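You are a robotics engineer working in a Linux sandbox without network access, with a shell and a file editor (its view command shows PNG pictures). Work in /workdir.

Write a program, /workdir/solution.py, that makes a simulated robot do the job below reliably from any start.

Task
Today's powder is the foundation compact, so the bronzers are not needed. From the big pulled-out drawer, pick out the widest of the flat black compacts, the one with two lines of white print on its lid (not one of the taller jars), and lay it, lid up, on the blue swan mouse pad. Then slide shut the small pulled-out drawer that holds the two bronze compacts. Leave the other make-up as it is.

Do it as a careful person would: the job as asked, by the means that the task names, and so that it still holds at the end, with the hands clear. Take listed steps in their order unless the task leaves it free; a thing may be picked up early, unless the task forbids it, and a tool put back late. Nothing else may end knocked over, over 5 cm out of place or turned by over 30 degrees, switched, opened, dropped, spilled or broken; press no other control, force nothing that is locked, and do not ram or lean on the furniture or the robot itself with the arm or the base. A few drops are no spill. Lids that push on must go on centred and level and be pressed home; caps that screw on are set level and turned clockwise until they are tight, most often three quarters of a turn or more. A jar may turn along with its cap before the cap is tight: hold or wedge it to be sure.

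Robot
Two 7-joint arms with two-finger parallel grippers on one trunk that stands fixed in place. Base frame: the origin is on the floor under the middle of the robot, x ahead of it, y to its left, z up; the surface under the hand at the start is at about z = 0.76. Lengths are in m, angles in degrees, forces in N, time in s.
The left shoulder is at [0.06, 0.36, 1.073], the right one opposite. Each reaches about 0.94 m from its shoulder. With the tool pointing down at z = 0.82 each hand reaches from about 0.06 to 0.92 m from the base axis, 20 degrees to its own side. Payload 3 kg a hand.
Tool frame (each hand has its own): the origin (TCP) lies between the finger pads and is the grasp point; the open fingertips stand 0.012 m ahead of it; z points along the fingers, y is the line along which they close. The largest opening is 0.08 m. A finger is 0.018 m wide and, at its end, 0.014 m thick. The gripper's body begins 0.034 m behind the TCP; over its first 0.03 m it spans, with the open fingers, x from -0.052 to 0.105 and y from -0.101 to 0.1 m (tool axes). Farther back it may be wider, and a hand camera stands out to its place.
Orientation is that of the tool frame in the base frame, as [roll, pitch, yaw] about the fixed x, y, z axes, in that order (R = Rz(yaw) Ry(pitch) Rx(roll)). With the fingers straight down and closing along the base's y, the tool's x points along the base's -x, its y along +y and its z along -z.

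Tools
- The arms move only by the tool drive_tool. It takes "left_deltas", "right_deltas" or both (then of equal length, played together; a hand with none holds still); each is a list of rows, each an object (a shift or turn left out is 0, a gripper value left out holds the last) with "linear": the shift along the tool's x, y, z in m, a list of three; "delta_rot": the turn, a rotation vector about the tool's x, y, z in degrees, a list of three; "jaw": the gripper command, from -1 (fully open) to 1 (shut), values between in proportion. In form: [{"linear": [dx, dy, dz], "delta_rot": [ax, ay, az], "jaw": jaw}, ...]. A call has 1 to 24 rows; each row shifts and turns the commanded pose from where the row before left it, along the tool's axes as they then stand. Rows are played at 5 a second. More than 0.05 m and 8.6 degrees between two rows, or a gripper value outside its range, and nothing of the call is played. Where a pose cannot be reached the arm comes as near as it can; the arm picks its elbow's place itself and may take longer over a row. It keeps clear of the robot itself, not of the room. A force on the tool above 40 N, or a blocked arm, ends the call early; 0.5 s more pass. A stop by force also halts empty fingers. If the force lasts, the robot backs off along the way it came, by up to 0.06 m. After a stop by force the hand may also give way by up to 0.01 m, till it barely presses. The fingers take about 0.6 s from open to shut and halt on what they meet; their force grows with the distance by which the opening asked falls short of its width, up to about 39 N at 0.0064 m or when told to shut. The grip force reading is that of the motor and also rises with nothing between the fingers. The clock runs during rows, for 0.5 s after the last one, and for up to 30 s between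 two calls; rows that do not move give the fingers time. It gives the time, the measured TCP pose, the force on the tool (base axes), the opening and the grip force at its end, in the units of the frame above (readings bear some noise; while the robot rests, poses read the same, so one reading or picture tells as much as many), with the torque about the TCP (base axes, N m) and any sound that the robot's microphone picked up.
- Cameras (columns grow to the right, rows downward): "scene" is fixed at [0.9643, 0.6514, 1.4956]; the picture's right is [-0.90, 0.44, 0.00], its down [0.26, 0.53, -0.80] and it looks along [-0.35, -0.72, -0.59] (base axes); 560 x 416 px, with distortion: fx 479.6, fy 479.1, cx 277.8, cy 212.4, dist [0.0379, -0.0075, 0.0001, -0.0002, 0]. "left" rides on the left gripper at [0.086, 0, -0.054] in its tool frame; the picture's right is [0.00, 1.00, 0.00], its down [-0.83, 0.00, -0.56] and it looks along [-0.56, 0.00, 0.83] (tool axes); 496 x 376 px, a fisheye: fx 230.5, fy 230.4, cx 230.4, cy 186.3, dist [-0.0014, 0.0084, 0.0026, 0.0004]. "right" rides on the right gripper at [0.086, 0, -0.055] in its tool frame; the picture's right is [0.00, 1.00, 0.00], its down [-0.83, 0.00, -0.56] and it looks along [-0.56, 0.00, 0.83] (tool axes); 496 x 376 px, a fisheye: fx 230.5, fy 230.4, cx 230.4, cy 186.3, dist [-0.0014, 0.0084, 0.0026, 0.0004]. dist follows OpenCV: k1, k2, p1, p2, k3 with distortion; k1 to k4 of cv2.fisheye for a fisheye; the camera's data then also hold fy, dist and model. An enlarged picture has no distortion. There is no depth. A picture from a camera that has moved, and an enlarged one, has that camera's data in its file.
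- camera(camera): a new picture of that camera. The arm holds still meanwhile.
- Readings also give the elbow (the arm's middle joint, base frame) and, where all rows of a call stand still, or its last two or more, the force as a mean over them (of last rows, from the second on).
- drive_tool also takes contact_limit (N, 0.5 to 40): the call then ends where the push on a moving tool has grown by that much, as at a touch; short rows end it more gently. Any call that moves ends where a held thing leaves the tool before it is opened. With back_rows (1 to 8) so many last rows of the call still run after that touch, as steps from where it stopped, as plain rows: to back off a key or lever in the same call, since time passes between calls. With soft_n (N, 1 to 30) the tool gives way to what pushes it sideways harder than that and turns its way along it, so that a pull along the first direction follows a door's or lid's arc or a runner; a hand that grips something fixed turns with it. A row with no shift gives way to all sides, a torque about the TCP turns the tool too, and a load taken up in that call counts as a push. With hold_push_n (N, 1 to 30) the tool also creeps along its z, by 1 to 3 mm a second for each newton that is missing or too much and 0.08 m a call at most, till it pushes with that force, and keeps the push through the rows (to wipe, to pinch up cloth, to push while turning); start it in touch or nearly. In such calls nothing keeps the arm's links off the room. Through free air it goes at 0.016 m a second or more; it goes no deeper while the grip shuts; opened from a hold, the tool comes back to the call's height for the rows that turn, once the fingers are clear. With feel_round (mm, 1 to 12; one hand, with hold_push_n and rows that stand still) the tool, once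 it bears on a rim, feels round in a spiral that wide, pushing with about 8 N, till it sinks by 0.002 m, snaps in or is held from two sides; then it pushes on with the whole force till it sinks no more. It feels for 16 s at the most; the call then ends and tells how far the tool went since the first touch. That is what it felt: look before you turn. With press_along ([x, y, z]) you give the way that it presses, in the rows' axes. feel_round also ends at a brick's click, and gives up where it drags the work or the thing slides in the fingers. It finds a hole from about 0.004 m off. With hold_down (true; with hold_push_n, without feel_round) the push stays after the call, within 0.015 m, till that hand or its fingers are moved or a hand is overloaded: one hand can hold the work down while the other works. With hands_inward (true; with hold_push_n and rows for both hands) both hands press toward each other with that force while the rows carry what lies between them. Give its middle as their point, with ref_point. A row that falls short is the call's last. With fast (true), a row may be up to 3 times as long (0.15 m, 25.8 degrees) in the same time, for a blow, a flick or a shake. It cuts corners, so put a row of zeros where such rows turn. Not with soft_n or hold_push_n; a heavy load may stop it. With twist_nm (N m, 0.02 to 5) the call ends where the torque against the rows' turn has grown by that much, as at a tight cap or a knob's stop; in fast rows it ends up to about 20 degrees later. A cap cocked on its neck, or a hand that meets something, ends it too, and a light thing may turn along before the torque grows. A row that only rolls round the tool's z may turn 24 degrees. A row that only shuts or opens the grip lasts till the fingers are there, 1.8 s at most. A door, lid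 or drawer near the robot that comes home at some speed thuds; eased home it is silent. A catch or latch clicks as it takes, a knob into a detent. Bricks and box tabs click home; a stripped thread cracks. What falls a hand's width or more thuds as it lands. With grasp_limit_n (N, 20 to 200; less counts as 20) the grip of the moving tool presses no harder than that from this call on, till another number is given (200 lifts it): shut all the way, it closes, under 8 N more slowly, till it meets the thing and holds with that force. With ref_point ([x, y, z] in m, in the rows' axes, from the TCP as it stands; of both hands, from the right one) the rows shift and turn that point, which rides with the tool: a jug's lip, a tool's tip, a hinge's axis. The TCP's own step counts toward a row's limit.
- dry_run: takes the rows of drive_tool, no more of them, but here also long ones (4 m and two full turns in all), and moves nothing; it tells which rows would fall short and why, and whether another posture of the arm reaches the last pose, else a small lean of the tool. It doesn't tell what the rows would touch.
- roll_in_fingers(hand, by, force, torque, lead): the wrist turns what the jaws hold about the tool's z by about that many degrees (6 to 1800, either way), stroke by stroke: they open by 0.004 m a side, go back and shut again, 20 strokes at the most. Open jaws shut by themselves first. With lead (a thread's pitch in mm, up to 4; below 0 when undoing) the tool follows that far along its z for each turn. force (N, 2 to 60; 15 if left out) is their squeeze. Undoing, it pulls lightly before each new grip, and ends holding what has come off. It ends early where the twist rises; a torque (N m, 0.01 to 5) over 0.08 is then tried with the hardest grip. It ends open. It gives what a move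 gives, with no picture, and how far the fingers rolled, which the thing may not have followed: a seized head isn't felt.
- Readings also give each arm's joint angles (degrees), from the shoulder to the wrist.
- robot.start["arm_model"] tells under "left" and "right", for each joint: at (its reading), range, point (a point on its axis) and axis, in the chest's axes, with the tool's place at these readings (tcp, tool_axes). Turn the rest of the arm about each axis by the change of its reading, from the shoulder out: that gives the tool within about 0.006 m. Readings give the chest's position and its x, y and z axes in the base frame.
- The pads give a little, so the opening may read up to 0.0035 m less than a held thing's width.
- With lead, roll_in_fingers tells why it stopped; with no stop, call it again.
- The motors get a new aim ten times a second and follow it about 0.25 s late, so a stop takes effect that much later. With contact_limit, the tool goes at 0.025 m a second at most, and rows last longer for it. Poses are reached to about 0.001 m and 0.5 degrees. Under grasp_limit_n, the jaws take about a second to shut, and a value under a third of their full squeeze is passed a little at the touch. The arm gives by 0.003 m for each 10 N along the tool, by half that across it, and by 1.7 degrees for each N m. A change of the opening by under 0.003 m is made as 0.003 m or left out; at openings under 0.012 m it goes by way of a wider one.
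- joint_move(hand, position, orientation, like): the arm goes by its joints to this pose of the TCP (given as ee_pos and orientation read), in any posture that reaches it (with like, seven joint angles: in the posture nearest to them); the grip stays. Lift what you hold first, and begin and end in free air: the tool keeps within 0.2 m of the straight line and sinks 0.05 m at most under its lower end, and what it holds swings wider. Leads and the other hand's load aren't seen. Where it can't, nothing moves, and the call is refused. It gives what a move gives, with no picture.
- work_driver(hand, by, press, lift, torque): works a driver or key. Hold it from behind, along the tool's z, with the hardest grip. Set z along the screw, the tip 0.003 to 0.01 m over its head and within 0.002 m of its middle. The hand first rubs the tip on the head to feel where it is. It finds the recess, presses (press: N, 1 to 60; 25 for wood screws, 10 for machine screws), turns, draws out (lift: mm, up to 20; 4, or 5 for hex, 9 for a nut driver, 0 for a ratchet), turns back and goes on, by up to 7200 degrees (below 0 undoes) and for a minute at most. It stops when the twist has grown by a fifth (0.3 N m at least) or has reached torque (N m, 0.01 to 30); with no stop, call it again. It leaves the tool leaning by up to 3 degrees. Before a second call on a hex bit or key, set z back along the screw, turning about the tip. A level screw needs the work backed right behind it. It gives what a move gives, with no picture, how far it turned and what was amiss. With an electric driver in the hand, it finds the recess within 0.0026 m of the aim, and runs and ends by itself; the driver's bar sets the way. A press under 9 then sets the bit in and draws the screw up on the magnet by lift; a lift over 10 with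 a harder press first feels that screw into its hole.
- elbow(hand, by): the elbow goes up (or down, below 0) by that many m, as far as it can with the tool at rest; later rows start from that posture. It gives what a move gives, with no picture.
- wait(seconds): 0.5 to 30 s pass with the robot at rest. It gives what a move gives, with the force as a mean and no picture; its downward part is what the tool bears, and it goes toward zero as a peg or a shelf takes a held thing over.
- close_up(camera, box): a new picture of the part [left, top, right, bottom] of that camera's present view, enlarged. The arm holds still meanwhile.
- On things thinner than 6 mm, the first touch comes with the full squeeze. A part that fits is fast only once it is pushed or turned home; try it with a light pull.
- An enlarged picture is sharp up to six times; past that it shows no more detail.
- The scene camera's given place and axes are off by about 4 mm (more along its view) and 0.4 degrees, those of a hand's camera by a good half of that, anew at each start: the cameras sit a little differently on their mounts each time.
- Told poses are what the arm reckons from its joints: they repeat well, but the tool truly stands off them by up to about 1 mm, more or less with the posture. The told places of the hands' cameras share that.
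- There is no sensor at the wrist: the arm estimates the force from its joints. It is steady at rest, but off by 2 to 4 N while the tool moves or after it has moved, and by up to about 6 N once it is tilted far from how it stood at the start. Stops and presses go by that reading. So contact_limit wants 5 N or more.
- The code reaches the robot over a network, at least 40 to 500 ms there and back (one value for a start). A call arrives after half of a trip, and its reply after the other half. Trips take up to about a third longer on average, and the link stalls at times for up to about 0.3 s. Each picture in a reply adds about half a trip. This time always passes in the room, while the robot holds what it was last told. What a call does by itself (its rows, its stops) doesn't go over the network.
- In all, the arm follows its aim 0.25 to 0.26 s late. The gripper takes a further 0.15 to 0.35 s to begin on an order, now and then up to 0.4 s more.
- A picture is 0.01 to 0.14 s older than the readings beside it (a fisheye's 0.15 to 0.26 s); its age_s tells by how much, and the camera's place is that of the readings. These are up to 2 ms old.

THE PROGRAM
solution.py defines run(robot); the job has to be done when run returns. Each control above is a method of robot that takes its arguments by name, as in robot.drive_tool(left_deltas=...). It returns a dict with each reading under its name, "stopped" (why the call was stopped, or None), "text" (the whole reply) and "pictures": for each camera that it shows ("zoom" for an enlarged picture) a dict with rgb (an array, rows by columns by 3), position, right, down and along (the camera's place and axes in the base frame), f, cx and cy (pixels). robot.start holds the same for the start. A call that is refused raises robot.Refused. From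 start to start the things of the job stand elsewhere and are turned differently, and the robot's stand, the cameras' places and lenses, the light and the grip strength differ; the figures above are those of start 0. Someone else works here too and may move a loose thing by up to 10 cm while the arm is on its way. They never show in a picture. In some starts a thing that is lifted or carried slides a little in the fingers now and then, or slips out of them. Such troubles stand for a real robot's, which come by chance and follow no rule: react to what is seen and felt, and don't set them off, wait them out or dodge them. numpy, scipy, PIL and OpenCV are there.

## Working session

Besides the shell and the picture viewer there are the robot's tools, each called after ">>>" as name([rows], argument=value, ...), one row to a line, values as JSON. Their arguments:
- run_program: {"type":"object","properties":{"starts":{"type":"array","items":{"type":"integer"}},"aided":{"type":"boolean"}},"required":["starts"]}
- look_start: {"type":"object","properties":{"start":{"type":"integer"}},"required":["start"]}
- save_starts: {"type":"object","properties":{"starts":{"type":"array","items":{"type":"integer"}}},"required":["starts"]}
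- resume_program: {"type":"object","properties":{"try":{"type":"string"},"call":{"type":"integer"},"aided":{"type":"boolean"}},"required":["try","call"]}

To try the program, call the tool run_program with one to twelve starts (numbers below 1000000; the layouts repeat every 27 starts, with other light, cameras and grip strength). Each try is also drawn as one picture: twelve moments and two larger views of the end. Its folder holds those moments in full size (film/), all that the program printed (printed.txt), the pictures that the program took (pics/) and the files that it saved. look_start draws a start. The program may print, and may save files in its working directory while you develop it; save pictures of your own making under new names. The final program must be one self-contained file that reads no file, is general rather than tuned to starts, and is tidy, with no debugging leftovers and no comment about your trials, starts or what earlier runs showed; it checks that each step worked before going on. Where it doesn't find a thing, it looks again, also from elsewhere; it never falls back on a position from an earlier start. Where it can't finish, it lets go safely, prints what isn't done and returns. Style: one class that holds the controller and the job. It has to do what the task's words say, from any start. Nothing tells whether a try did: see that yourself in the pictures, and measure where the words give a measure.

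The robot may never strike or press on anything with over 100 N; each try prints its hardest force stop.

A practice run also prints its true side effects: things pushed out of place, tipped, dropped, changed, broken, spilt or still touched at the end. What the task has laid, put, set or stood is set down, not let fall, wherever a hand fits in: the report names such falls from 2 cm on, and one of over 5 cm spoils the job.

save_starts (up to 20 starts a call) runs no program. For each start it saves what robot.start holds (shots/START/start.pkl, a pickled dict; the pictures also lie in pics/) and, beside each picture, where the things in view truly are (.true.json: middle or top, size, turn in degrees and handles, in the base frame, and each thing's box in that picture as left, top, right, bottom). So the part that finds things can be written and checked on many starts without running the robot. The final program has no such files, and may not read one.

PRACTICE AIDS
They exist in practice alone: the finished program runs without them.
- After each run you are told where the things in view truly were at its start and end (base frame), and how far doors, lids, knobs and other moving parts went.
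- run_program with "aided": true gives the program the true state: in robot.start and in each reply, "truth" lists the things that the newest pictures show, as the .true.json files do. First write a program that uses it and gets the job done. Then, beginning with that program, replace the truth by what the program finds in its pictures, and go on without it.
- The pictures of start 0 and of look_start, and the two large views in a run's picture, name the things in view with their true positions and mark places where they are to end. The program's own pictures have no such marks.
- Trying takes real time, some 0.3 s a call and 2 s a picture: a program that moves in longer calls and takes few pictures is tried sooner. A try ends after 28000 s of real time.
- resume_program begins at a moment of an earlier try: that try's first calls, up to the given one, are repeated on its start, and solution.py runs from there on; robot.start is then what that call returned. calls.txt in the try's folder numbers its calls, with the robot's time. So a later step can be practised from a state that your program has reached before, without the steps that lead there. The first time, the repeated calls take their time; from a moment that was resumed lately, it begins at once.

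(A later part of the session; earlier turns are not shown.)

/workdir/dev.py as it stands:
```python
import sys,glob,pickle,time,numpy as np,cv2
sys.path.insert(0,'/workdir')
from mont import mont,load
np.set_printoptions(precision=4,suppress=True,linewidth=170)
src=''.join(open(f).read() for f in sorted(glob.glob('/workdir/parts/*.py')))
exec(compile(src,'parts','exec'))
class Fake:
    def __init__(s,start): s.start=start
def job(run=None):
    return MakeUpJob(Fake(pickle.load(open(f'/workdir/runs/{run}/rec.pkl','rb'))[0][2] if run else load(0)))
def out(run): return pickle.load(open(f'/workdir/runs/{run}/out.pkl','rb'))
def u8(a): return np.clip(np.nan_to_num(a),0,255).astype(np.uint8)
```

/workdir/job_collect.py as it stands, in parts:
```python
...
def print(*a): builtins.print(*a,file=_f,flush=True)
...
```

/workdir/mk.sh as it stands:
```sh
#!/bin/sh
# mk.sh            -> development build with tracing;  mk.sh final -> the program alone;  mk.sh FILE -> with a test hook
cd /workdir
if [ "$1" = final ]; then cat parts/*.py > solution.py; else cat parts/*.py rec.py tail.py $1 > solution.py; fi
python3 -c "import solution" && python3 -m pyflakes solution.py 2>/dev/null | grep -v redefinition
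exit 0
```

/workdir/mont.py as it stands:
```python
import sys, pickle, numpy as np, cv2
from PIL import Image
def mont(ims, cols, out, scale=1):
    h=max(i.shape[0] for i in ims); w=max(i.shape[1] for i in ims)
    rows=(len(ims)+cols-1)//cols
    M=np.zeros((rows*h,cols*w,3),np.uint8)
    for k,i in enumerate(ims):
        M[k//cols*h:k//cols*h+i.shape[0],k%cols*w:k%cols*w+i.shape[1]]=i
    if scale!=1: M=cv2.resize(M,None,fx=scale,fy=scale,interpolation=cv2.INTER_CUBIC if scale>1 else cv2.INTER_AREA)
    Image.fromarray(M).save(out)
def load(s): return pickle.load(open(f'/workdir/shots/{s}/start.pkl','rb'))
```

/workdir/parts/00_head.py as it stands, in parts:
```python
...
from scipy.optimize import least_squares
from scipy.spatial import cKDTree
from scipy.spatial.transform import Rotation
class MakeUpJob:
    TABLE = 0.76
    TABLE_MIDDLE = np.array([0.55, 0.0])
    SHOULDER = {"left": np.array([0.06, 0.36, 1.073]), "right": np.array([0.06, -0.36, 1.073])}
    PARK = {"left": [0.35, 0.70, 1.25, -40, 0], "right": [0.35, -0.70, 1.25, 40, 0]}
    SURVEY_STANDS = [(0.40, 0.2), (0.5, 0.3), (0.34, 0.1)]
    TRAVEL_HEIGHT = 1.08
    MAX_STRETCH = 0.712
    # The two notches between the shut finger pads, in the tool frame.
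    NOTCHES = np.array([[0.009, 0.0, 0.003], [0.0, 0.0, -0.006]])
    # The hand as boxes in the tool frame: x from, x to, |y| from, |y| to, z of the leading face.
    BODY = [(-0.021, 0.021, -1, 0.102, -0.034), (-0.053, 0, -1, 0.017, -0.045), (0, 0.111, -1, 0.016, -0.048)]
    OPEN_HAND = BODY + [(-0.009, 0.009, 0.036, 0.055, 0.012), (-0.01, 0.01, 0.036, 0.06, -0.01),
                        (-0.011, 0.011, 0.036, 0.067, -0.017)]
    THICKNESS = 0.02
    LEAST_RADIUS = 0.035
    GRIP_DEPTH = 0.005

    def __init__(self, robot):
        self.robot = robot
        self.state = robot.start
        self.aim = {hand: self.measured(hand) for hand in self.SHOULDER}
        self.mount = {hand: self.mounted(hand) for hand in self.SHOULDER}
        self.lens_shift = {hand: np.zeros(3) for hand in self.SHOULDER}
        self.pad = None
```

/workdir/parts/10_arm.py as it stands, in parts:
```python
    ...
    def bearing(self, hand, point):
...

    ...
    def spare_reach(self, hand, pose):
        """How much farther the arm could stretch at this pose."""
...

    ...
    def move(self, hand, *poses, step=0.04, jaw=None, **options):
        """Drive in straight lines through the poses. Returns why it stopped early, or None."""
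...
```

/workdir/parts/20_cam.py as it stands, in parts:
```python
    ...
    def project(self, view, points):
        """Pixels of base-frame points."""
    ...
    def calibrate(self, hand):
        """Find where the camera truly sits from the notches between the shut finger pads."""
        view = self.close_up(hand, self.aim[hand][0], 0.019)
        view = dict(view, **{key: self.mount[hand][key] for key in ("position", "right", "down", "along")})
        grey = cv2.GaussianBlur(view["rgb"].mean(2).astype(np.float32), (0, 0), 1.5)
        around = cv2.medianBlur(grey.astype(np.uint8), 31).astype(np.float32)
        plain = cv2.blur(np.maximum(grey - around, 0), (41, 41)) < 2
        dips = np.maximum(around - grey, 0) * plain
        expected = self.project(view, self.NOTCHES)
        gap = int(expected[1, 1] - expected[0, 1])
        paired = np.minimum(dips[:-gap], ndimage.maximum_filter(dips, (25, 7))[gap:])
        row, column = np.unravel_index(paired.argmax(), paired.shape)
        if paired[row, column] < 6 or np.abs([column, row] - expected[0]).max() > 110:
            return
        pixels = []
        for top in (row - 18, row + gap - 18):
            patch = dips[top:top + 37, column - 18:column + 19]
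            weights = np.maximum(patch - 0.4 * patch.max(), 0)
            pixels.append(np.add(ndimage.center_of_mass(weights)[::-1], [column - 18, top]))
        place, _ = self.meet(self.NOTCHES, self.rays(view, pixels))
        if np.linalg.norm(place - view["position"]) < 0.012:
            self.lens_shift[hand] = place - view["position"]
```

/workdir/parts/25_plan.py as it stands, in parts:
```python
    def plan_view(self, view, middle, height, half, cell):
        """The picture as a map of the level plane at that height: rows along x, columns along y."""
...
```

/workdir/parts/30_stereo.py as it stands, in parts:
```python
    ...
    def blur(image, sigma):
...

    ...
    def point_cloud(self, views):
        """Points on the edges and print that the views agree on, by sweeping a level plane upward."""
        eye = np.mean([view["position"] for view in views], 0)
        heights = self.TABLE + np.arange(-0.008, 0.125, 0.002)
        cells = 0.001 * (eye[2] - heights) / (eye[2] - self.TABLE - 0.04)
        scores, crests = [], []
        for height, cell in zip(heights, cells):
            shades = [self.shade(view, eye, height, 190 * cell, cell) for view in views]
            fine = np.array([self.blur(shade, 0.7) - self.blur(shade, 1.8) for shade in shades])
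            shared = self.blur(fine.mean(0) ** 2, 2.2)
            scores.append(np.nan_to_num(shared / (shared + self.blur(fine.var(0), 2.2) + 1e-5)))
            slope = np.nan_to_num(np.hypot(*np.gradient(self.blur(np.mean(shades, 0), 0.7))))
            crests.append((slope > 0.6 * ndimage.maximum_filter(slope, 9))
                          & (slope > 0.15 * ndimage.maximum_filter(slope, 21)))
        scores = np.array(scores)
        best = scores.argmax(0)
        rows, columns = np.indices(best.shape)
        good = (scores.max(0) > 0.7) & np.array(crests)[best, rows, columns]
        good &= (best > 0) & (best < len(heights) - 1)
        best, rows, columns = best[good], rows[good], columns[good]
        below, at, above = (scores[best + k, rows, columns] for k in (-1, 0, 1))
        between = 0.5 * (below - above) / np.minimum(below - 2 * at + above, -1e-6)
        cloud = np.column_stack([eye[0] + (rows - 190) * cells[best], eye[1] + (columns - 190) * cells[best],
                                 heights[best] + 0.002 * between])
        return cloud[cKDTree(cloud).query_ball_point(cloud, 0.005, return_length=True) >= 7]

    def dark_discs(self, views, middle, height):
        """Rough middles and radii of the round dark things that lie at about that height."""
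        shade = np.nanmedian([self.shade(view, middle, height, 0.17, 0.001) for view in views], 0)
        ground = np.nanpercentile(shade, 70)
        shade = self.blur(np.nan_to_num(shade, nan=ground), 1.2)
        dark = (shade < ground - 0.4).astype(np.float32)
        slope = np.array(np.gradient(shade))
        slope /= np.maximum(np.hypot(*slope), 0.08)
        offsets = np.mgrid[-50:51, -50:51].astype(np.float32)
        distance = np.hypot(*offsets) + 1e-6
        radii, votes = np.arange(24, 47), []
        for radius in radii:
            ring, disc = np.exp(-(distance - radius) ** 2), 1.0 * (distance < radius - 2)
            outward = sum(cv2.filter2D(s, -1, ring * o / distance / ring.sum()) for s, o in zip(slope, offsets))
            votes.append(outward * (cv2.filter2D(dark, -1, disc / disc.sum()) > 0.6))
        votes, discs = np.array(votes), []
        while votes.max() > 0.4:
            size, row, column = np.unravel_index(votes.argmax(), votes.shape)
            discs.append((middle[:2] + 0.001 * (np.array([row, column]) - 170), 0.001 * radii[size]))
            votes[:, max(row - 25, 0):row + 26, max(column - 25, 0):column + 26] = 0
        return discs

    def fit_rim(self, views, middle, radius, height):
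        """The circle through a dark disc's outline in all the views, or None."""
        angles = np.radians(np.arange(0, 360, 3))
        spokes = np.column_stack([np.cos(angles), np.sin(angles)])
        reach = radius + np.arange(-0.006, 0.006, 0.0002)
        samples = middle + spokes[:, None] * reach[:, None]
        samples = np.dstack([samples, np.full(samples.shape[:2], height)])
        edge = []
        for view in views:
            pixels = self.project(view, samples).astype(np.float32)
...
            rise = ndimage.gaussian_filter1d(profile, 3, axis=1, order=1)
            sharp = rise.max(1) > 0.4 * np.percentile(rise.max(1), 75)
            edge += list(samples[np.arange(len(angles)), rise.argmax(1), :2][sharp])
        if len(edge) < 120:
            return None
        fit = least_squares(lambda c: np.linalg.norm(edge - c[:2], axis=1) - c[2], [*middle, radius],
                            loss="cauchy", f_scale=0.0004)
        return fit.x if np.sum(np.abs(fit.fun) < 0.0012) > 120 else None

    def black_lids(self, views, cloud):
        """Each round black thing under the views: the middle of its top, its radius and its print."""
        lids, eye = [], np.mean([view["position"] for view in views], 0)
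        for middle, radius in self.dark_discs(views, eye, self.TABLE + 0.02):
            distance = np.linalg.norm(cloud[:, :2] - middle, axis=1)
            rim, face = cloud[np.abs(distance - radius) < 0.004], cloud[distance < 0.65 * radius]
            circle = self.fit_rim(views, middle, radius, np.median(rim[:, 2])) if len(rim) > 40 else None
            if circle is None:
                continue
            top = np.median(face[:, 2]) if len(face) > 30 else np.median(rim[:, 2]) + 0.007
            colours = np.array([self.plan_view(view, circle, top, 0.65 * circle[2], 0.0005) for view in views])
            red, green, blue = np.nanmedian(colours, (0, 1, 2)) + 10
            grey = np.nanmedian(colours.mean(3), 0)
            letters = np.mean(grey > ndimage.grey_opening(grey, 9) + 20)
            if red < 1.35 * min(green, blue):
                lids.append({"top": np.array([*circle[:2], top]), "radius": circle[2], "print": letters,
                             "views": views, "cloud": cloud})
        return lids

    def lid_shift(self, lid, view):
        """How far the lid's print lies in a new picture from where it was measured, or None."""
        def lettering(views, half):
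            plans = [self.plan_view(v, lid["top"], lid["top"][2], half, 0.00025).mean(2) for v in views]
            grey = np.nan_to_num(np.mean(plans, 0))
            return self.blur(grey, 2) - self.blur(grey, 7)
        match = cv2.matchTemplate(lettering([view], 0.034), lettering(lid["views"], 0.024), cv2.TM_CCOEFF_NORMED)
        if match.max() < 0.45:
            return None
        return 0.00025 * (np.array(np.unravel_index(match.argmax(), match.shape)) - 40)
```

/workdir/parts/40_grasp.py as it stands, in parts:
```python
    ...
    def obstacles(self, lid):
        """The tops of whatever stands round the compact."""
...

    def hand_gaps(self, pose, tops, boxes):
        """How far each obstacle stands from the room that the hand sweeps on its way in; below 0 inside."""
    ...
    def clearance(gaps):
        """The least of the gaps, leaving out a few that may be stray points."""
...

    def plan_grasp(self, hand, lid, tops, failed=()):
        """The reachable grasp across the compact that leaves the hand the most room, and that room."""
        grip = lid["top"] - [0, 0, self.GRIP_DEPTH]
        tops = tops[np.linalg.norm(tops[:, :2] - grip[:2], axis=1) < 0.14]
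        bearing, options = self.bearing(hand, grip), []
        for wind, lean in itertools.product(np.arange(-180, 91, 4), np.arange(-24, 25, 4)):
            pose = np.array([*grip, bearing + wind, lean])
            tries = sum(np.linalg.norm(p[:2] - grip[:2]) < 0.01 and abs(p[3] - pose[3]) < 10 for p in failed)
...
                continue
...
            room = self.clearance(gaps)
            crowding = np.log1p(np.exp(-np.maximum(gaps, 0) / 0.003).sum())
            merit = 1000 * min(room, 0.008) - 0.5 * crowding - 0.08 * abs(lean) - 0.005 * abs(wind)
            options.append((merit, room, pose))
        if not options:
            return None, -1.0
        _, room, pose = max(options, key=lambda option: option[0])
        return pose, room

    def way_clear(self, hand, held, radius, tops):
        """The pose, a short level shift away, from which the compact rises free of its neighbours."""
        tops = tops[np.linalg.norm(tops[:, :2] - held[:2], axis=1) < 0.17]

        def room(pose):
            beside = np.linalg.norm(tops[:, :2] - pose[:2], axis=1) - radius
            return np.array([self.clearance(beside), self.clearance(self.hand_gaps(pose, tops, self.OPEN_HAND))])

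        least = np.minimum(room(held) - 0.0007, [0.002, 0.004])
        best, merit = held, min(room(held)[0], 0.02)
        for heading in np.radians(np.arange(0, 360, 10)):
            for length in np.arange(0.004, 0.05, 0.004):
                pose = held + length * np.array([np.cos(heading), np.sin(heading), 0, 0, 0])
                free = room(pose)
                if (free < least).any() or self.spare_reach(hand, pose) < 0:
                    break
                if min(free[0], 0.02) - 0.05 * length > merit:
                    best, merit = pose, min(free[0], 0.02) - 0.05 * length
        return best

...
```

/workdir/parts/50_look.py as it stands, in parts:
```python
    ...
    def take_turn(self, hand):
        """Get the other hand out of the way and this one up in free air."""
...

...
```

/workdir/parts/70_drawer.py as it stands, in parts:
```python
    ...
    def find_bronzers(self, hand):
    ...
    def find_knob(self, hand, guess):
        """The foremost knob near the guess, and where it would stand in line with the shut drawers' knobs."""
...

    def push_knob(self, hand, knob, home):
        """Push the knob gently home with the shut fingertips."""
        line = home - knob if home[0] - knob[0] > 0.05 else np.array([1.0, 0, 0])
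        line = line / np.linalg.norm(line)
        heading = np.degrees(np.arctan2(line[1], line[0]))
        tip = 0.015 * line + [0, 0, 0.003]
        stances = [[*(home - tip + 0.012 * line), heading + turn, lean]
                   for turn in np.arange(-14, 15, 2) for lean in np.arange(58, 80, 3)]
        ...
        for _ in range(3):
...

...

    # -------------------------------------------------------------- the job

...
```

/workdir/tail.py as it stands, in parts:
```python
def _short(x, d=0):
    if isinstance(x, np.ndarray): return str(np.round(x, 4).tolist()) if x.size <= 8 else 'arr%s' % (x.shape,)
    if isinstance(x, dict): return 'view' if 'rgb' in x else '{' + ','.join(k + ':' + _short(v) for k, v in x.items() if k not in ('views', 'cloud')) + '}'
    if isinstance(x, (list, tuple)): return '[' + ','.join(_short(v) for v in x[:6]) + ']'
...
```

View /workdir/runs/014_start5/film.png

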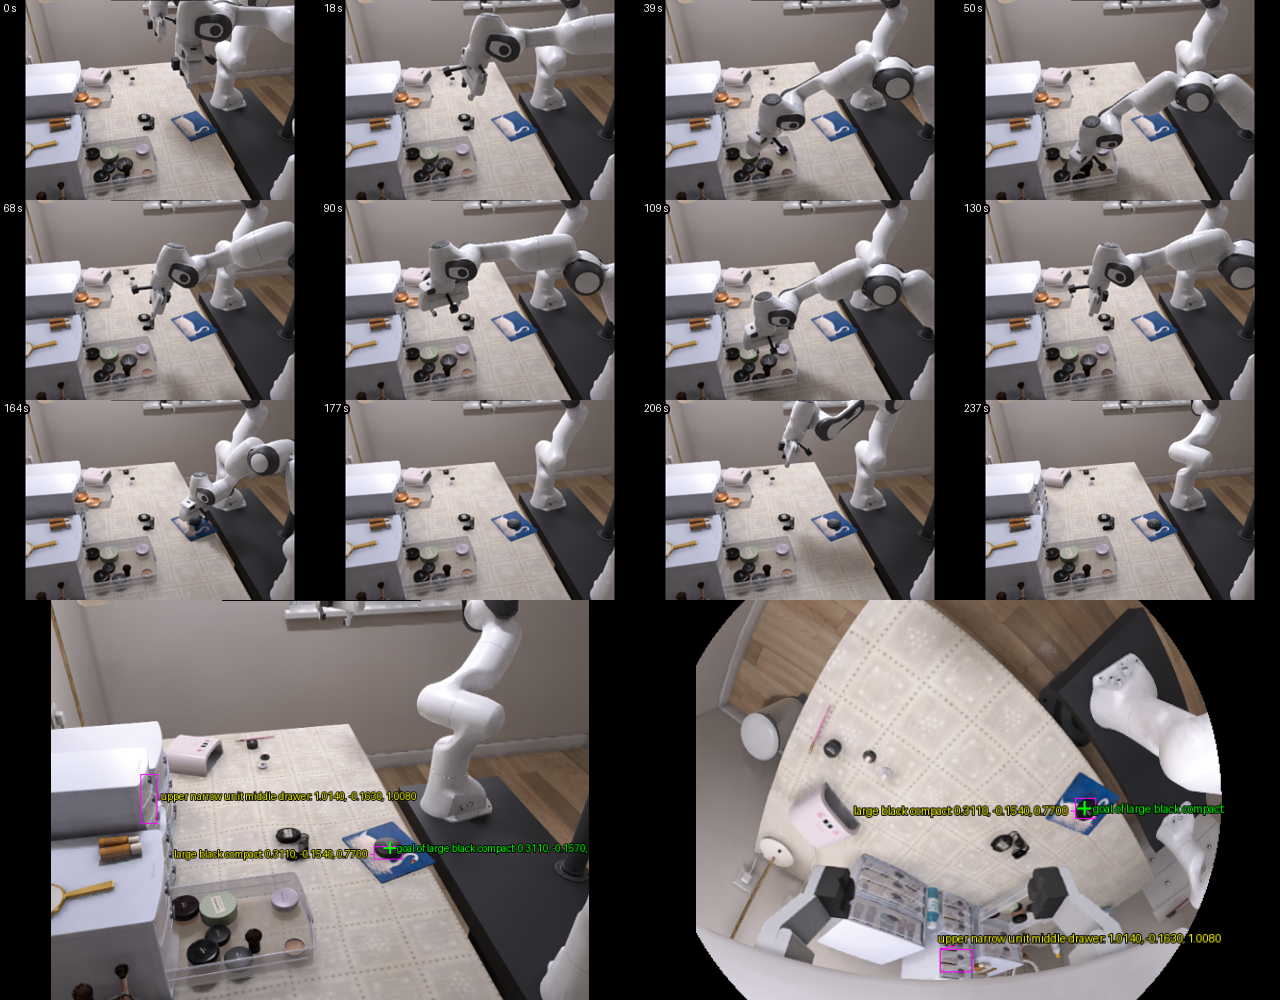

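```bash
cd /workdir && cat > /tmp/a.py <<'E'
import sys; sys.path.insert(0,'/workdir')
from dev import *
L=pickle.load(open('runs/014_start5/rec.pkl','rb'))
for i in (33,34,35,36,37,53,54,55,71,72,73,89,90,91,92,93,98,100):
    n,k,r=L[i]
    if 'left_ee_pos' in r:
        T={t['name']:t for t in r.get('truth',[])}
        print(i,n[:5],r['left_ee_pos'],r['left_opening'],r['left_grip_force'],r['left_wrist_force'],r['left_moment'],T.get('large black compact',{}).get('centre'))
for i in range(124,138):
    n,k,r=L[i]
    if n=='drive_tool': print(i,len(k['right_deltas']),r['time'],r['right_ee_pos'],r['right_wrist_force'],np.round(r['right_joint angles']).astype(int).tolist(),r['right_elbow'],r['stopped'])
for l in pickle.load(open('runs/014_start5/lids.pkl','rb')):
    P=l['cloud']; lo=P[P[:,2]<0.768]; h,e=np.histogram(lo[:,2],np.arange(0.752,0.768,0.001)); print(l['top'],e[h.argmax()]+0.0005,np.median(lo[:,2]),len(P),(P[:,2]>0.85).sum())
ims=[r['pictures']['zoom']['rgb'] for n,k,r in L if n=='close_up']
mont([ims[0],ims[1],ims[6],ims[10]],4,'v/a.png',0.75)
E
python3 /tmp/a.py
```

```text
33 drive [0.713, 0.0809, 0.8128] 0.0796 0.1 [-1.3, 0.3, 0.9] [-0.1, 0.01, 0.06] [0.718, 0.075, 0.778]
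34 drive [0.7164, 0.077, 0.7909] 0.0796 0.0 [-1.0, 0.5, 2.1] [-0.1, 0.12, 0.19] [0.718, 0.075, 0.778]
35 drive [0.7164, 0.077, 0.7909] 0.0757 26.6 [-1.0, 0.4, 2.1] [-0.11, 0.14, 0.19] [0.718, 0.075, 0.778]
36 drive [0.6944, 0.0591, 0.7941] 0.0768 0.3 [-0.3, -0.8, 0.1] [0.14, 0.14, -0.07] [0.696, 0.057, 0.778]
37 drive [0.6944, 0.0593, 0.7942] 0.08 0.0 [-0.5, -0.7, -0.1] [0.12, 0.1, -0.07] [0.697, 0.056, 0.778]
53 wait [0.6975, 0.0581, 0.8119] 0.08 0.1 [-0.4, 0.3, 0.8] [0.01, -0.05, 0.06] [0.697, 0.056, 0.778]
54 drive [0.6968, 0.0582, 0.812] 0.08 0.0 [-0.2, 0.4, 0.6] [-0.03, 0.05, 0.02] [0.697, 0.056, 0.778]
55 drive [0.6967, 0.0589, 0.7993] 0.0798 0.0 [0.2, -0.8, 1.5] [0.15, -0.02, 0.09] [0.697, 0.056, 0.778]
71 wait [0.6961, 0.0591, 0.813] 0.08 0.1 [-1.7, 0.1, 0.2] [-0.03, -0.17, 0.05] [0.697, 0.056, 0.778]
72 drive [0.6961, 0.0591, 0.813] 0.08 0.1 [-1.7, 0.1, 0.1] [-0.03, -0.16, 0.04] [0.697, 0.056, 0.778]
73 drive [0.6967, 0.0597, 0.7994] 0.0798 0.0 [-0.3, -0.1, 1.3] [0.08, -0.05, 0.15] [0.697, 0.056, 0.778]
89 wait [0.6952, 0.0572, 0.8122] 0.08 0.1 [-0.7, -0.2, 0.5] [0.02, -0.08, 0.04] [0.697, 0.056, 0.778]
90 drive [0.6956, 0.0582, 0.8122] 0.08 0.1 [-1.0, 0.1, -0.3] [0.0, -0.14, -0.01] [0.697, 0.056, 0.778]
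91 drive [0.696, 0.0578, 0.7905] 0.08 0.0 [-0.1, -0.5, 0.1] [0.05, 0.08, 0.08] [0.697, 0.056, 0.778]
92 drive [0.696, 0.058, 0.7903] 0.0768 26.6 [0.1, 0.7, 0.2] [-0.06, 0.04, 0.1] [0.697, 0.056, 0.778]
93 drive [0.6958, 0.0581, 0.7932] 0.0768 27.1 [0.9, 0.6, -0.3] [-0.02, 0.16, -0.05] [0.697, 0.056, 0.781]
100 drive [0.3108, -0.154, 0.7823] 0.0757 26.8 [-0.5, -0.8, 0.9] [0.18, -0.04, 0.11] [0.311, -0.154, 0.77]
124 7 205.8 [0.5698, -0.1895, 1.17] [-0.2, 0.1, -0.6] [1, -15, 18, 126, -2, 50, 20] [0.0519, -0.3349, 1.399] None
127 3 208.7 [0.5695, -0.0895, 1.1699] [-1.0, -0.8, -0.7] [3, -8, 26, 117, -8, 53, 33] [0.0891, -0.3222, 1.3961] None
130 11 214.4 [0.6896, -0.1463, 1.011] [-1.4, 1.3, -0.8] [-96, -42, 108, 129, -23, -19, 64] [0.164, -0.1422, 1.293] None
131 24 219.8 [0.8082, -0.1518, 1.0111] [-0.6, 1.0, -0.1] [-126, -43, 130, 104, -28, -10, 61] [0.261, -0.1911, 1.2671] None
132 15 223.3 [0.8824, -0.1546, 1.0104] [-2.9, 1.2, 0.9] [-144, -48, 147, 84, -26, -2, 54] [0.316, -0.231, 1.2301] None
133 5 224.9 [0.7828, -0.1514, 1.0102] [-0.3, 1.3, 1.0] [-119, -43, 125, 110, -24, -13, 60] [0.24, -0.175, 1.273] None
134 6 226.9 [0.7149, -0.2037, 1.1708] [-0.6, -0.8, -1.4] [-128, -12, 139, 98, 4, 54, 11] [0.18, -0.2949, 1.3701] None
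137 3 229.7 [0.7157, -0.1043, 1.1708] [-1.1, -1.5, -0.7] [-122, -20, 139, 89, 7, 57, 18] [0.193, -0.2501, 1.3501] None
[0.7207 0.0754 0.7952] 0.7615 0.7620184473246918 16429 27
[0.6993 0.0572 0.7945] 0.7615 0.761386747716926 16927 33
[0.6994 0.057  0.7958] 0.7615 0.7620979584438028 16343 24
[0.6997 0.0567 0.795 ] 0.7615 0.7616072261128575 16681 29
[ 0.3101 -0.1536  0.7874] 0.7625 0.7635758986042347 10457 24
```

View /workdir/v/a.png

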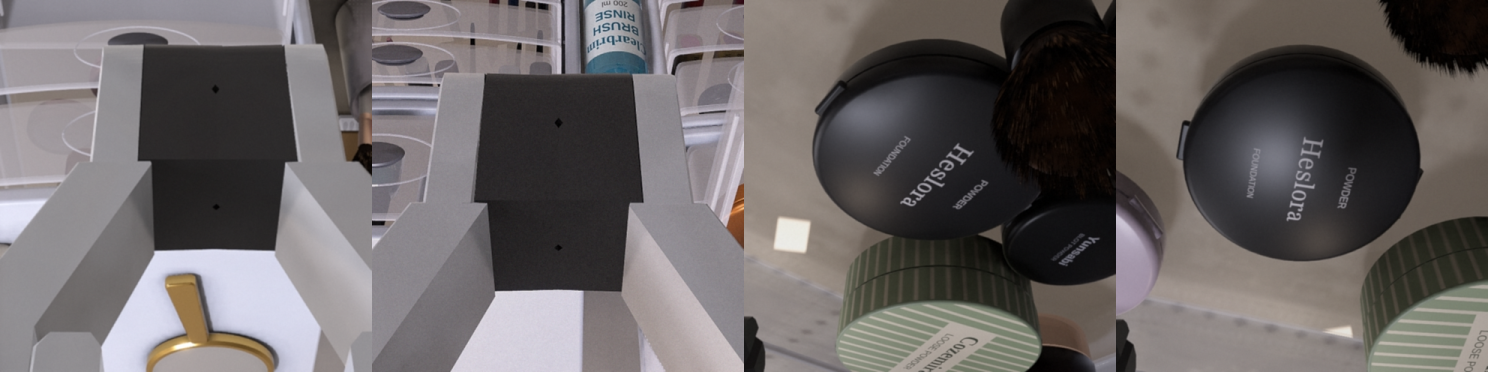

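```bash
cd /workdir && cat >> dev.py <<'E'
import warnings; warnings.simplefilter('ignore')
def rec(run): return pickle.load(open(f'/workdir/runs/{run}/rec.pkl','rb'))
def lids(run): return pickle.load(open(f'/workdir/runs/{run}/lids.pkl','rb'))
def cloudpic(j,views,P,C,cell=0.00075,dim=3):
    P=P[np.argsort(P[:,2])]
    im=u8(j.plan_view(views[0],C,0.79,0.18,cell))//dim
    ij=np.round((P[:,:2]-C[:2]+0.18)/cell).astype(int); k=((ij>=0)&(ij<len(im))).all(1)
    col=cv2.applyColorMap(u8((P[k,2:]-0.752)/0.12*255),cv2.COLORMAP_TURBO)[:,0,::-1]
    im[ij[k,0],ij[k,1]]=col
    for q in ij[k][P[k,2]>0.85]: cv2.circle(im,(int(q[1]),int(q[0])),5,(255,0,0),1)
    return im
E
cat > /tmp/a.py <<'E'
import sys; sys.path.insert(0,'/workdir')
from dev import *
L=rec('014_start5'); j=job('014_start5')
v=[r['pictures']['zoom'] for n,k,r in L if n=='close_up'][1]
view=dict(v,**{k:j.mount['right'][k] for k in ("position","right","down","along")})
grey = cv2.GaussianBlur(view["rgb"].mean(2).astype(np.float32), (0, 0), 1.5)
around = cv2.medianBlur(grey.astype(np.uint8), 31).astype(np.float32)
plain = cv2.blur(np.maximum(grey - around, 0), (41, 41)) < 2
dips = np.maximum(around - grey, 0) * plain
e=j.project(view,j.NOTCHES); gap=int(e[1,1]-e[0,1]); paired = np.minimum(dips[:-gap], ndimage.maximum_filter(dips, (25, 7))[gap:])
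print(e,gap,np.unravel_index(paired.argmax(), paired.shape),paired.max(),dips[150:180,235:260].max(),dips[315:345,235:260].max())
ls=lids('014_start5')
mont([cloudpic(j,l['views'],l['cloud'],l['top']) for l in (ls[0],ls[1],ls[4])],3,'v/a.png',1.1)
E
python3 /tmp/a.py
```

```text
[[247.4515 128.8657]
 [247.4886 293.4001]] 164 (np.int64(327), np.int64(492)) 39.126816 34.470924 31.403711
```

View /workdir/v/a.png

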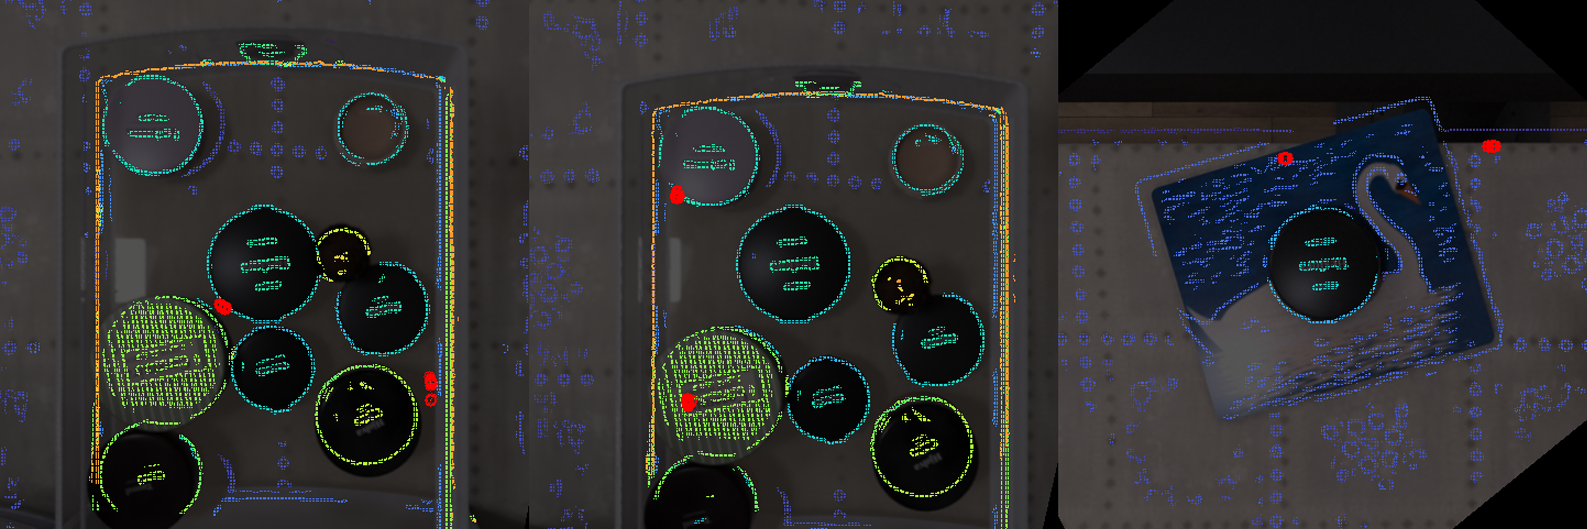

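```bash
cd /workdir && python3 - <<'E'
def sub(p,*prs):
    s=open(p).read()
    for a,b in zip(prs[::2],prs[1::2]):
        assert a in s,(p,a)
        s=s.replace(a,b)
    open(p,'w').write(s)
open('ed.py','w').write('''def sub(p,*prs):
    p='/workdir/parts/'+p; s=open(p).read()
    for a,b in zip(prs[::2],prs[1::2]):
        assert a in s,(p,a)
        s=s.replace(a,b)
    open(p,'w').write(s)
def cut(p,a,b,new):
    p='/workdir/parts/'+p; s=open(p).read(); i=s.index(a); k=s.index(b,i) if b else len(s)
    open(p,'w').write(s[:i]+new+s[k:])
''')
E
python3 - <<'E'
import sys; sys.path.insert(0,'/workdir')
from ed import *
sub('20_cam.py','''        row, column = np.unravel_index(paired.argmax(), paired.shape)
        if paired[row, column] < 6 or np.abs([column, row] - expected[0]).max() > 110:
''','''        rows, columns = np.indices(paired.shape)
        paired *= np.hypot(columns - expected[0, 0], rows - expected[0, 1]) < 100
        row, column = np.unravel_index(paired.argmax(), paired.shape)
        if paired[row, column] < 6:
''')
sub('30_stereo.py','''        return cloud[cKDTree(cloud).query_ball_point(cloud, 0.005, return_length=True) >= 7]
''','''        cloth = cloud[cloud[:, 2] < self.TABLE + 0.008, 2]
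        if len(cloth) > 300:
            cloud[:, 2] -= np.clip(np.percentile(cloth, 35) - self.TABLE, -0.004, 0.004)
        tree = cKDTree(cloud)
        _, groups = connected_components(tree.sparse_distance_matrix(tree, 0.004))
        return cloud[np.bincount(groups)[groups] >= 30]
''','''        shade = np.nanmedian([self.shade(view, middle, height, 0.17, 0.001) for view in views], 0)
        ground = np.nanpercentile(shade, 70)
        shade = self.blur(np.nan_to_num(shade, nan=ground), 1.2)
''','''        shades = np.array([self.shade(view, middle, height, 0.17, 0.001) for view in views])
        ground = np.nanpercentile(shades, 70)
        shade = self.blur(np.median(np.nan_to_num(shades, nan=ground), 0), 1.2)
''')
cut('30_stereo.py','    def fit_rim','    def lid_shift','''    def fit_rim(self, views, middle, radius, height):
        """The circle through a dark disc's outline in all the views and the points of its hinge and latch."""
        angles = np.radians(np.arange(0, 360, 2))
        spokes = np.column_stack([np.cos(angles), np.sin(angles)])
        samples = middle + spokes[:, None] * (radius + np.arange(-0.006, 0.006, 0.0002))[:, None]
        samples = np.dstack([samples, np.full(samples.shape[:2], height)])
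        edges, sharp = [], []
        for view in views:
            pixels = self.project(view, samples).astype(np.float32)
            profile = cv2.remap(view["rgb"].max(2).astype(np.float32), pixels, None, cv2.INTER_LINEAR)
            rise = ndimage.gaussian_filter1d(profile, 3, axis=1, order=1)
            sharp.append(rise.max(1) > 0.4 * np.percentile(rise.max(1), 75))
            edges.append(samples[np.arange(len(angles)), rise.argmax(1)])
        edges, sharp = np.array(edges), np.array(sharp)

        def beyond(circle):
            return np.linalg.norm(edges[..., :2] - circle[:2], axis=2) - circle[2]

        circle = least_squares(lambda c: beyond(c)[sharp], [*middle, radius], loss="cauchy", f_scale=0.0004).x
        if np.mean(sharp & (np.abs(beyond(circle)) < 0.0012)) < 0.35:
            return None, None
        proud = sharp & (beyond(circle) > 0.001)
        return circle, edges[proud & (proud.sum(0) > 1)]

    def black_lids(self, views, cloud):
        """Each round black thing under the views: the middle of its top, its radius and its print."""
        lids, eye = [], np.mean([view["position"] for view in views], 0)
        for middle, radius in self.dark_discs(views, eye, self.TABLE + 0.02):
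            distance = np.linalg.norm(cloud[:, :2] - middle, axis=1)
            rim, face = cloud[np.abs(distance - radius) < 0.004, 2], cloud[distance < 0.65 * radius, 2]
            circle, tabs = self.fit_rim(views, middle, radius, np.median(rim)) if len(rim) > 40 else (None, None)
            if circle is None:
                continue
            top = np.median(face) if len(face) > 30 else np.median(rim) + 0.007
            colours = np.array([self.plan_view(view, circle, top, 0.65 * circle[2], 0.0005) for view in views])
            red, green, blue = np.nanmedian(colours, (0, 1, 2)) + 10
            grey = np.nanmedian(colours.mean(3), 0)
            letters = np.mean(grey > ndimage.grey_opening(grey, 9) + 20)
            if red < 1.35 * min(green, blue):
                lids.append({"top": np.array([*circle[:2], top]), "radius": circle[2], "print": letters,
                             "tabs": tabs, "views": views, "cloud": cloud})
        return lids

''')
sub('00_head.py',"from scipy.spatial import cKDTree","from scipy.sparse.csgraph import connected_components\nfrom scipy.spatial import cKDTree","    GRIP_DEPTH = 0.005\n","")
cut('40_grasp.py','    def plan_grasp','    def way_clear','''    def plan_grasp(self, hand, lid, tops, failed):
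        """The reachable grasp across the compact that leaves the hand the most room, and that room."""
        top, options = lid["top"], []
        tops = np.concatenate([tops[np.linalg.norm(tops[:, :2] - top[:2], axis=1) < 0.14], lid["tabs"]])
        stances = itertools.product(np.arange(-180, 91, 3), np.arange(-24, 25, 4), (0.0065, 0.004))
        for wind, lean, depth in stances:
            pose = np.array([*top[:2], top[2] - depth, self.bearing(hand, top) + wind, lean])
            tries = sum(np.linalg.norm(p[:2] - top[:2]) < 0.01 and abs(p[3] - pose[3]) < 10 for p in failed)
            if tries > 1 or self.spare_reach(hand, pose) < 0:
                continue
            gaps = self.hand_gaps(pose, tops, self.OPEN_HAND)
            room = self.clearance(gaps)
            crowding = np.log1p(np.exp(-np.maximum(gaps, 0) / 0.003).sum())
            merit = 1000 * min(room, 0.004 + 0.1 * room) + 600 * depth - crowding - 0.1 * abs(lean) - 0.005 * abs(wind)
            options.append((merit, room, pose))
        _, room, pose = max(options, key=lambda option: option[0], default=(0, -1.0, None))
        return pose, room

''')
cut('70_drawer.py','    def push_knob','    # -------------------------------------------------------------- the job','''    def push_knob(self, hand, knob, home, extra):
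        """Push the knob gently home with the shut fingertips; the unit is light, so go no farther."""
        line = home - knob if home[0] - knob[0] > 0.05 else np.array([1.0, 0, 0])
        line = line / np.linalg.norm(line)
        heading = np.degrees(np.arctan2(line[1], line[0]))
        tip = 0.015 * line + [0, 0, 0.002]
        stances = [[*(home - tip + extra * line), heading + turn, lean]
                   for turn in np.arange(-14, 15, 2) for lean in np.arange(54, 80, 3)]
        end = np.array(max(stances, key=lambda pose: 1000 * min(self.spare_reach(hand, pose), 0)
                           - 0.1 * abs(pose[3] - heading) - 0.02 * pose[4]))
        before = np.array([*(knob - tip - 0.03 * line), *end[3:]])
        self.move(hand, before - [*(0.05 * line), 0, 0], jaw=1)
        self.move(hand, before, step=0.015)
        if not self.move(hand, end - [*(0.012 * line), 0, 0], step=0.005, contact_limit=8):
            self.move(hand, end, step=0.002, contact_limit=8)
        self.move(hand, self.pose(hand) - [*(0.08 * line), 0, 0], step=0.02)

    def shut_drawer(self):
        hand, extra = "right", 0.001
        self.take_turn(hand)
        knob, home = self.find_knob(hand, self.find_bronzers(hand) - [0.12, 0, -0.005])
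        for _ in range(4):
            self.push_knob(hand, knob, home, extra)
            knob, home = self.find_knob(hand, home - [0.03, 0, 0])
            if home[0] - knob[0] < 0.002:
                return
            extra += min(home[0] - knob[0], 0.004)
        if home[0] - knob[0] > 0.004:
            raise RuntimeError("the drawer does not go all the way in")

''')
E
sed -i "s/if k not in ('views', 'cloud')/if k not in ('views', 'cloud')/" tail.py; ./mk.sh; cat > /tmp/a.py <<'E'
import sys; sys.path.insert(0,'/workdir')
from dev import *
j=job('014_start5')
for l in lids('014_start5'):
    t=time.time(); P=j.point_cloud(l['views']); lid=max([l for l in j.black_lids(l['views'],P) if l['top'][2]<0.803],key=lambda l:l['radius'])
    d=lid['tabs'][:,:2]-lid['top'][:2]; a=np.degrees(np.arctan2(d[:,1],d[:,0]))
    print(lid['top'],len(P),(P[:,2]>0.85).sum(),sorted(set((a/4).round().astype(int)*4)),j.plan_grasp(l['hand'],lid,j.obstacles(lid),[]),round(time.time()-t,1))
E
python3 /tmp/a.py | sed 's/np.int64//g; s/np.float64//g'
```

```text
[0.7208 0.0754 0.7935] 15536 0 [(-180), (-176), (-172), (-168), (-12), (-8), (12), (16), (172), (176), (180)] (array([  0.7208,   0.0754,   0.787 , -47.3025,   0.    ]), (0.006087811986205861)) 7.1
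[0.6993 0.0572 0.7936] 15989 0 [(-180), (-176), (-172), (-12), (-8), (8), (12), (172), (176), (180)] (array([  0.6993,   0.0572,   0.7871, -52.3458,   0.    ]), (0.004495362538403783)) 5.8
[0.6994 0.057  0.7939] 15434 0 [(-180), (-176), (-172), (-12), (8), (12), (172), (176), (180)] (array([  0.6994,   0.057 ,   0.7874, -49.3574,   0.    ]), (0.0042696757322742696)) 5.8
[0.6997 0.0567 0.7936] 15831 0 [(-180), (-176), (-172), (-12), (-8), (8), (12), (172), (176), (180)] (array([  0.6997,   0.0567,   0.7871, -46.3645,   0.    ]), (0.004424228738642941)) 5.9
[ 0.309  -0.1537  0.7846] 9567 0 [(-12), (-8), (8), (12), (16), (80), (104), (108), (112), (116), (120), (124), (128), (132), (136), (140), (144), (148)] (array([  0.309 ,  -0.1537,   0.7781, -32.3554,   0.    ]), (0.020553642507158874)) 4.8
```

>>> run_program(starts=[2,8,3,4], aided=true)

```text
start 2: the program ran to its end; ended at 143 s after 84 calls; force stops 0; side effects: none; picture: runs/015_start2/film.png
truly, at the start (base frame, m): large black compact middle [0.718, 0.225, 0.778], turned -88.0 degrees; swan mouse pad top [0.326, -0.14, 0.764], turned 46.0 degrees; upper narrow unit middle drawer middle [0.852, -0.006, 1.008], slid to 0.15 (shut 0.0, open 0.176); sunny bronzer compact lid middle [0.828, 0.023, 1.011], turned to -0.0 degrees (shut 0.0, open 115.0); perfume roller cap middle [0.931, 0.168, 1.009], turned 96.0 degrees; kabuki brush middle [0.713, 0.277, 0.801], turned -90.0 degrees; sunny bronzer compact middle [0.828, 0.023, 1.001], turned -78.0 degrees; little peach compact lid middle [0.624, 0.297, 0.783], turned to -0.0 degrees (shut 0.0, open 115.0); perfume roller cap middle [0.937, 0.143, 1.009], turned 87.0 degrees; little peach compact middle [0.625, 0.297, 0.776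], turned -110.0 degrees; large black compact lid middle [0.718, 0.225, 0.788], turned to -0.0 degrees (shut 0.0, open 115.0); lilac compact lid middle [0.624, 0.149, 0.788], turned to -0.0 degrees (shut 0.0, open 115.0); stopwatch lanyard middle [0.524, -0.11, 0.762]; stopwatch middle [0.572, -0.117, 0.769], turned -94.0 degrees; stopwatch lanyard middle [0.529, -0.102, 0.763]; grey compact lid middle [0.749, 0.305, 0.786], turned to -0.0 degrees (shut 0.0, open 115.0)
truly, at the end (base frame, m): large black compact middle [0.321, -0.136, 0.77], turned -89.0 degrees; swan mouse pad top [0.326, -0.14, 0.764], turned 46.0 degrees; upper narrow unit middle drawer middle [1.002, -0.012, 1.008], slid to 0.0001 (shut 0.0, open 0.176)
truly, parts that move: upper narrow unit middle drawer slides from 0 (shut) to 176 (open) mm: 150 at the start, 0.1 to 150 on the way, 0.1 at the end; sunny bronzer compact lid turns from 0 (shut) to 115 (open) degrees: -0 at the start, -0 to -0 on the way, -0 at the end; little peach compact lid turns from 0 (shut) to 115 (open) degrees: -0 at the start, -0 to -0 on the way, -0 at the end; large black compact lid turns from 0 (shut) to 115 (open) degrees: -0 at the start, -0 to -0 on the way, -0 at the end; lilac compact lid turns from 0 (shut) to 115 (open) degrees: -0 at the start, -0 to -0 on the way, -0 at the end; grey compact lid turns from 0 (shut) to 115 (open) degrees: -0 at the start, -0 to -0 on the way, -0 at the end; large unit bottom drawer slides from 0 (shut) to 306 (open) mm: 301 at the start, 301 to 301 on the way, 301 at the end; amber bronzer compact lid turns from 0 (shut) to 115 (open) degrees: -0 at the start, -0 to -0 on the way, -0 at the end

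start 8: the program ran to its end; ended at 136 s after 85 calls; force stops 0; side effects: none; picture: runs/015_start8/film.png
truly, at the start (base frame, m): large black compact middle [0.768, 0.025, 0.778], turned -88.0 degrees; swan mouse pad top [0.443, -0.082, 0.764], turned 75.0 degrees; upper narrow unit middle drawer middle [0.902, -0.206, 1.008], slid to 0.15 (shut 0.0, open 0.176); kabuki brush middle [0.762, 0.077, 0.801], turned -90.0 degrees; little peach compact lid middle [0.674, 0.097, 0.783], turned to -0.0 degrees (shut 0.0, open 115.0); little peach compact middle [0.675, 0.097, 0.776], turned -110.0 degrees; grey compact lid middle [0.799, 0.105, 0.786], turned to -0.0 degrees (shut 0.0, open 115.0); grey compact middle [0.798, 0.105, 0.777], turned 60.0 degrees; stopwatch lanyard middle [0.574, -0.31, 0.762]; stopwatch lanyard middle [0.579, -0.302, 0.763]; large black compact lid middle [0.768, 0.025, 0.788], turned to -0.0 degrees (shut 0.0, open 115.0); black powder jar lid middle [0.871, 0.094, 0.807], turned -62.0 degrees; whistle middle [0.589, -0.265, 0.769], turned -100.0 degrees; perfume roller cap middle [0.981, -0.032, 1.009], turned 96.0 degrees; stopwatch lanyard middle [0.583, -0.239, 0.763]; stopwatch lanyard middle [0.587, -0.243, 0.762]
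truly, at the end (base frame, m): large black compact middle [0.444, -0.086, 0.77], turned -89.0 degrees; swan mouse pad top [0.443, -0.082, 0.764], turned 75.0 degrees; upper narrow unit middle drawer middle [1.052, -0.212, 1.008], slid to 0.0 (shut 0.0, open 0.176)
truly, parts that move: upper narrow unit middle drawer slides from 0 (shut) to 176 (open) mm: 150 at the start, 0 to 150 on the way, 0 at the end; little peach compact lid turns from 0 (shut) to 115 (open) degrees: -0 at the start, -0 to -0 on the way, -0 at the end; grey compact lid turns from 0 (shut) to 115 (open) degrees: -0 at the start, -0 to -0 on the way, -0 at the end; large black compact lid turns from 0 (shut) to 115 (open) degrees: -0 at the start, -0 to 0.1 on the way, -0 at the end; stopwatch start button slides from 0 (shut) to 2 (open) mm: -0 at the start, -0 to -0 on the way, -0 at the end; sunny bronzer compact lid turns from 0 (shut) to 115 (open) degrees: -0 at the start, -0 to -0 on the way, -0 at the end; lilac compact lid turns from 0 (shut) to 115 (open) degrees: -0 at the start, -0 to -0 on the way, -0 at the end; large unit bottom drawer slides from 0 (shut) to 306 (open) mm: 301 at the start, 300.9 to 301 on the way, 300.9 at the end

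start 3: the program ran to its end; ended at 271 s after 144 calls; force stops 0; side effects: none; picture: runs/015_start3/film.png
truly, at the start (base frame, m): large black compact middle [0.768, 0.025, 0.778], turned -88.0 degrees; swan mouse pad top [0.42, -0.12, 0.764], turned -75.0 degrees; upper narrow unit middle drawer middle [0.902, -0.206, 1.008], slid to 0.15 (shut 0.0, open 0.176)
truly, at the end (base frame, m): large black compact middle [0.423, -0.124, 0.77], turned -91.0 degrees; swan mouse pad top [0.42, -0.12, 0.764], turned -75.0 degrees; upper narrow unit middle drawer middle [1.052, -0.212, 1.008], slid to 0.0 (shut 0.0, open 0.176)
truly, parts that move: upper narrow unit middle drawer slides from 0 (shut) to 176 (open) mm: 150 at the start, -0 to 150 on the way, 0 at the end; sunny bronzer compact lid turns from 0 (shut) to 115 (open) degrees: -0 at the start, -0 to -0 on the way, -0 at the end; little peach compact lid turns from 0 (shut) to 115 (open) degrees: -0 at the start, -0 to -0 on the way, -0 at the end; lilac compact lid turns from 0 (shut) to 115 (open) degrees: -0 at the start, -0 to -0 on the way, -0 at the end; large black compact lid turns from 0 (shut) to 115 (open) degrees: -0 at the start, -0 to 0.1 on the way, -0 at the end; large unit bottom drawer slides from 0 (shut) to 306 (open) mm: 301 at the start, 301 to 301.2 on the way, 301.2 at the end; grey compact lid turns from 0 (shut) to 115 (open) degrees: -0 at the start, -0 to -0 on the way, -0 at the end; small black compact lid turns from 0 (shut) to 115 (open) degrees: -0 at the start, -0 to -0 on the way, -0 at the end

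start 4: the program ran to its end; ended at 150 s after 87 calls; force stops 0; side effects: none; picture: runs/015_start4/film.png
truly, at the start (base frame, m): large black compact middle [0.768, 0.025, 0.778], turned -88.0 degrees; swan mouse pad top [0.361, -0.395, 0.764], turned 15.0 degrees; upper narrow unit middle drawer middle [0.902, -0.206, 1.008], slid to 0.15 (shut 0.0, open 0.176); sunny bronzer compact lid middle [0.878, -0.177, 1.011], turned to -0.0 degrees (shut 0.0, open 115.0); sunny bronzer compact middle [0.878, -0.177, 1.001], turned -78.0 degrees; lilac compact lid middle [0.674, -0.051, 0.788], turned to -0.0 degrees (shut 0.0, open 115.0); little peach compact lid middle [0.674, 0.097, 0.783], turned to -0.0 degrees (shut 0.0, open 115.0); little peach compact middle [0.675, 0.097, 0.776], turned -110.0 degrees; kabuki brush middle [0.762, 0.077, 0.801], turned -90.0 degrees; lilac compact middle [0.674, -0.051, 0.778], turned -50.0 degrees
truly, at the end (base frame, m): large black compact middle [0.354, -0.381, 0.77], turned -89.0 degrees; swan mouse pad top [0.361, -0.395, 0.764], turned 15.0 degrees; upper narrow unit middle drawer middle [1.051, -0.212, 1.008], slid to 0.0012 (shut 0.0, open 0.176)
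truly, parts that move: upper narrow unit middle drawer slides from 0 (shut) to 176 (open) mm: 150 at the start, 1.2 to 150 on the way, 1.2 at the end; sunny bronzer compact lid turns from 0 (shut) to 115 (open) degrees: -0 at the start, -0 to -0 on the way, -0 at the end; lilac compact lid turns from 0 (shut) to 115 (open) degrees: -0 at the start, -0 to -0 on the way, -0 at the end; little peach compact lid turns from 0 (shut) to 115 (open) degrees: -0 at the start, -0 to -0 on the way, -0 at the end; large black compact lid turns from 0 (shut) to 115 (open) degrees: -0 at the start, -0 to 0.2 on the way, -0 at the end; large unit bottom drawer slides from 0 (shut) to 306 (open) mm: 301 at the start, 301 to 301 on the way, 301 at the end; grey compact lid turns from 0 (shut) to 115 (open) degrees: -0 at the start, -0 to -0 on the way, -0 at the end; small black compact lid turns from 0 (shut) to 115 (open) degrees: -0 at the start, -0 to -0 on the way, -0 at the end
```

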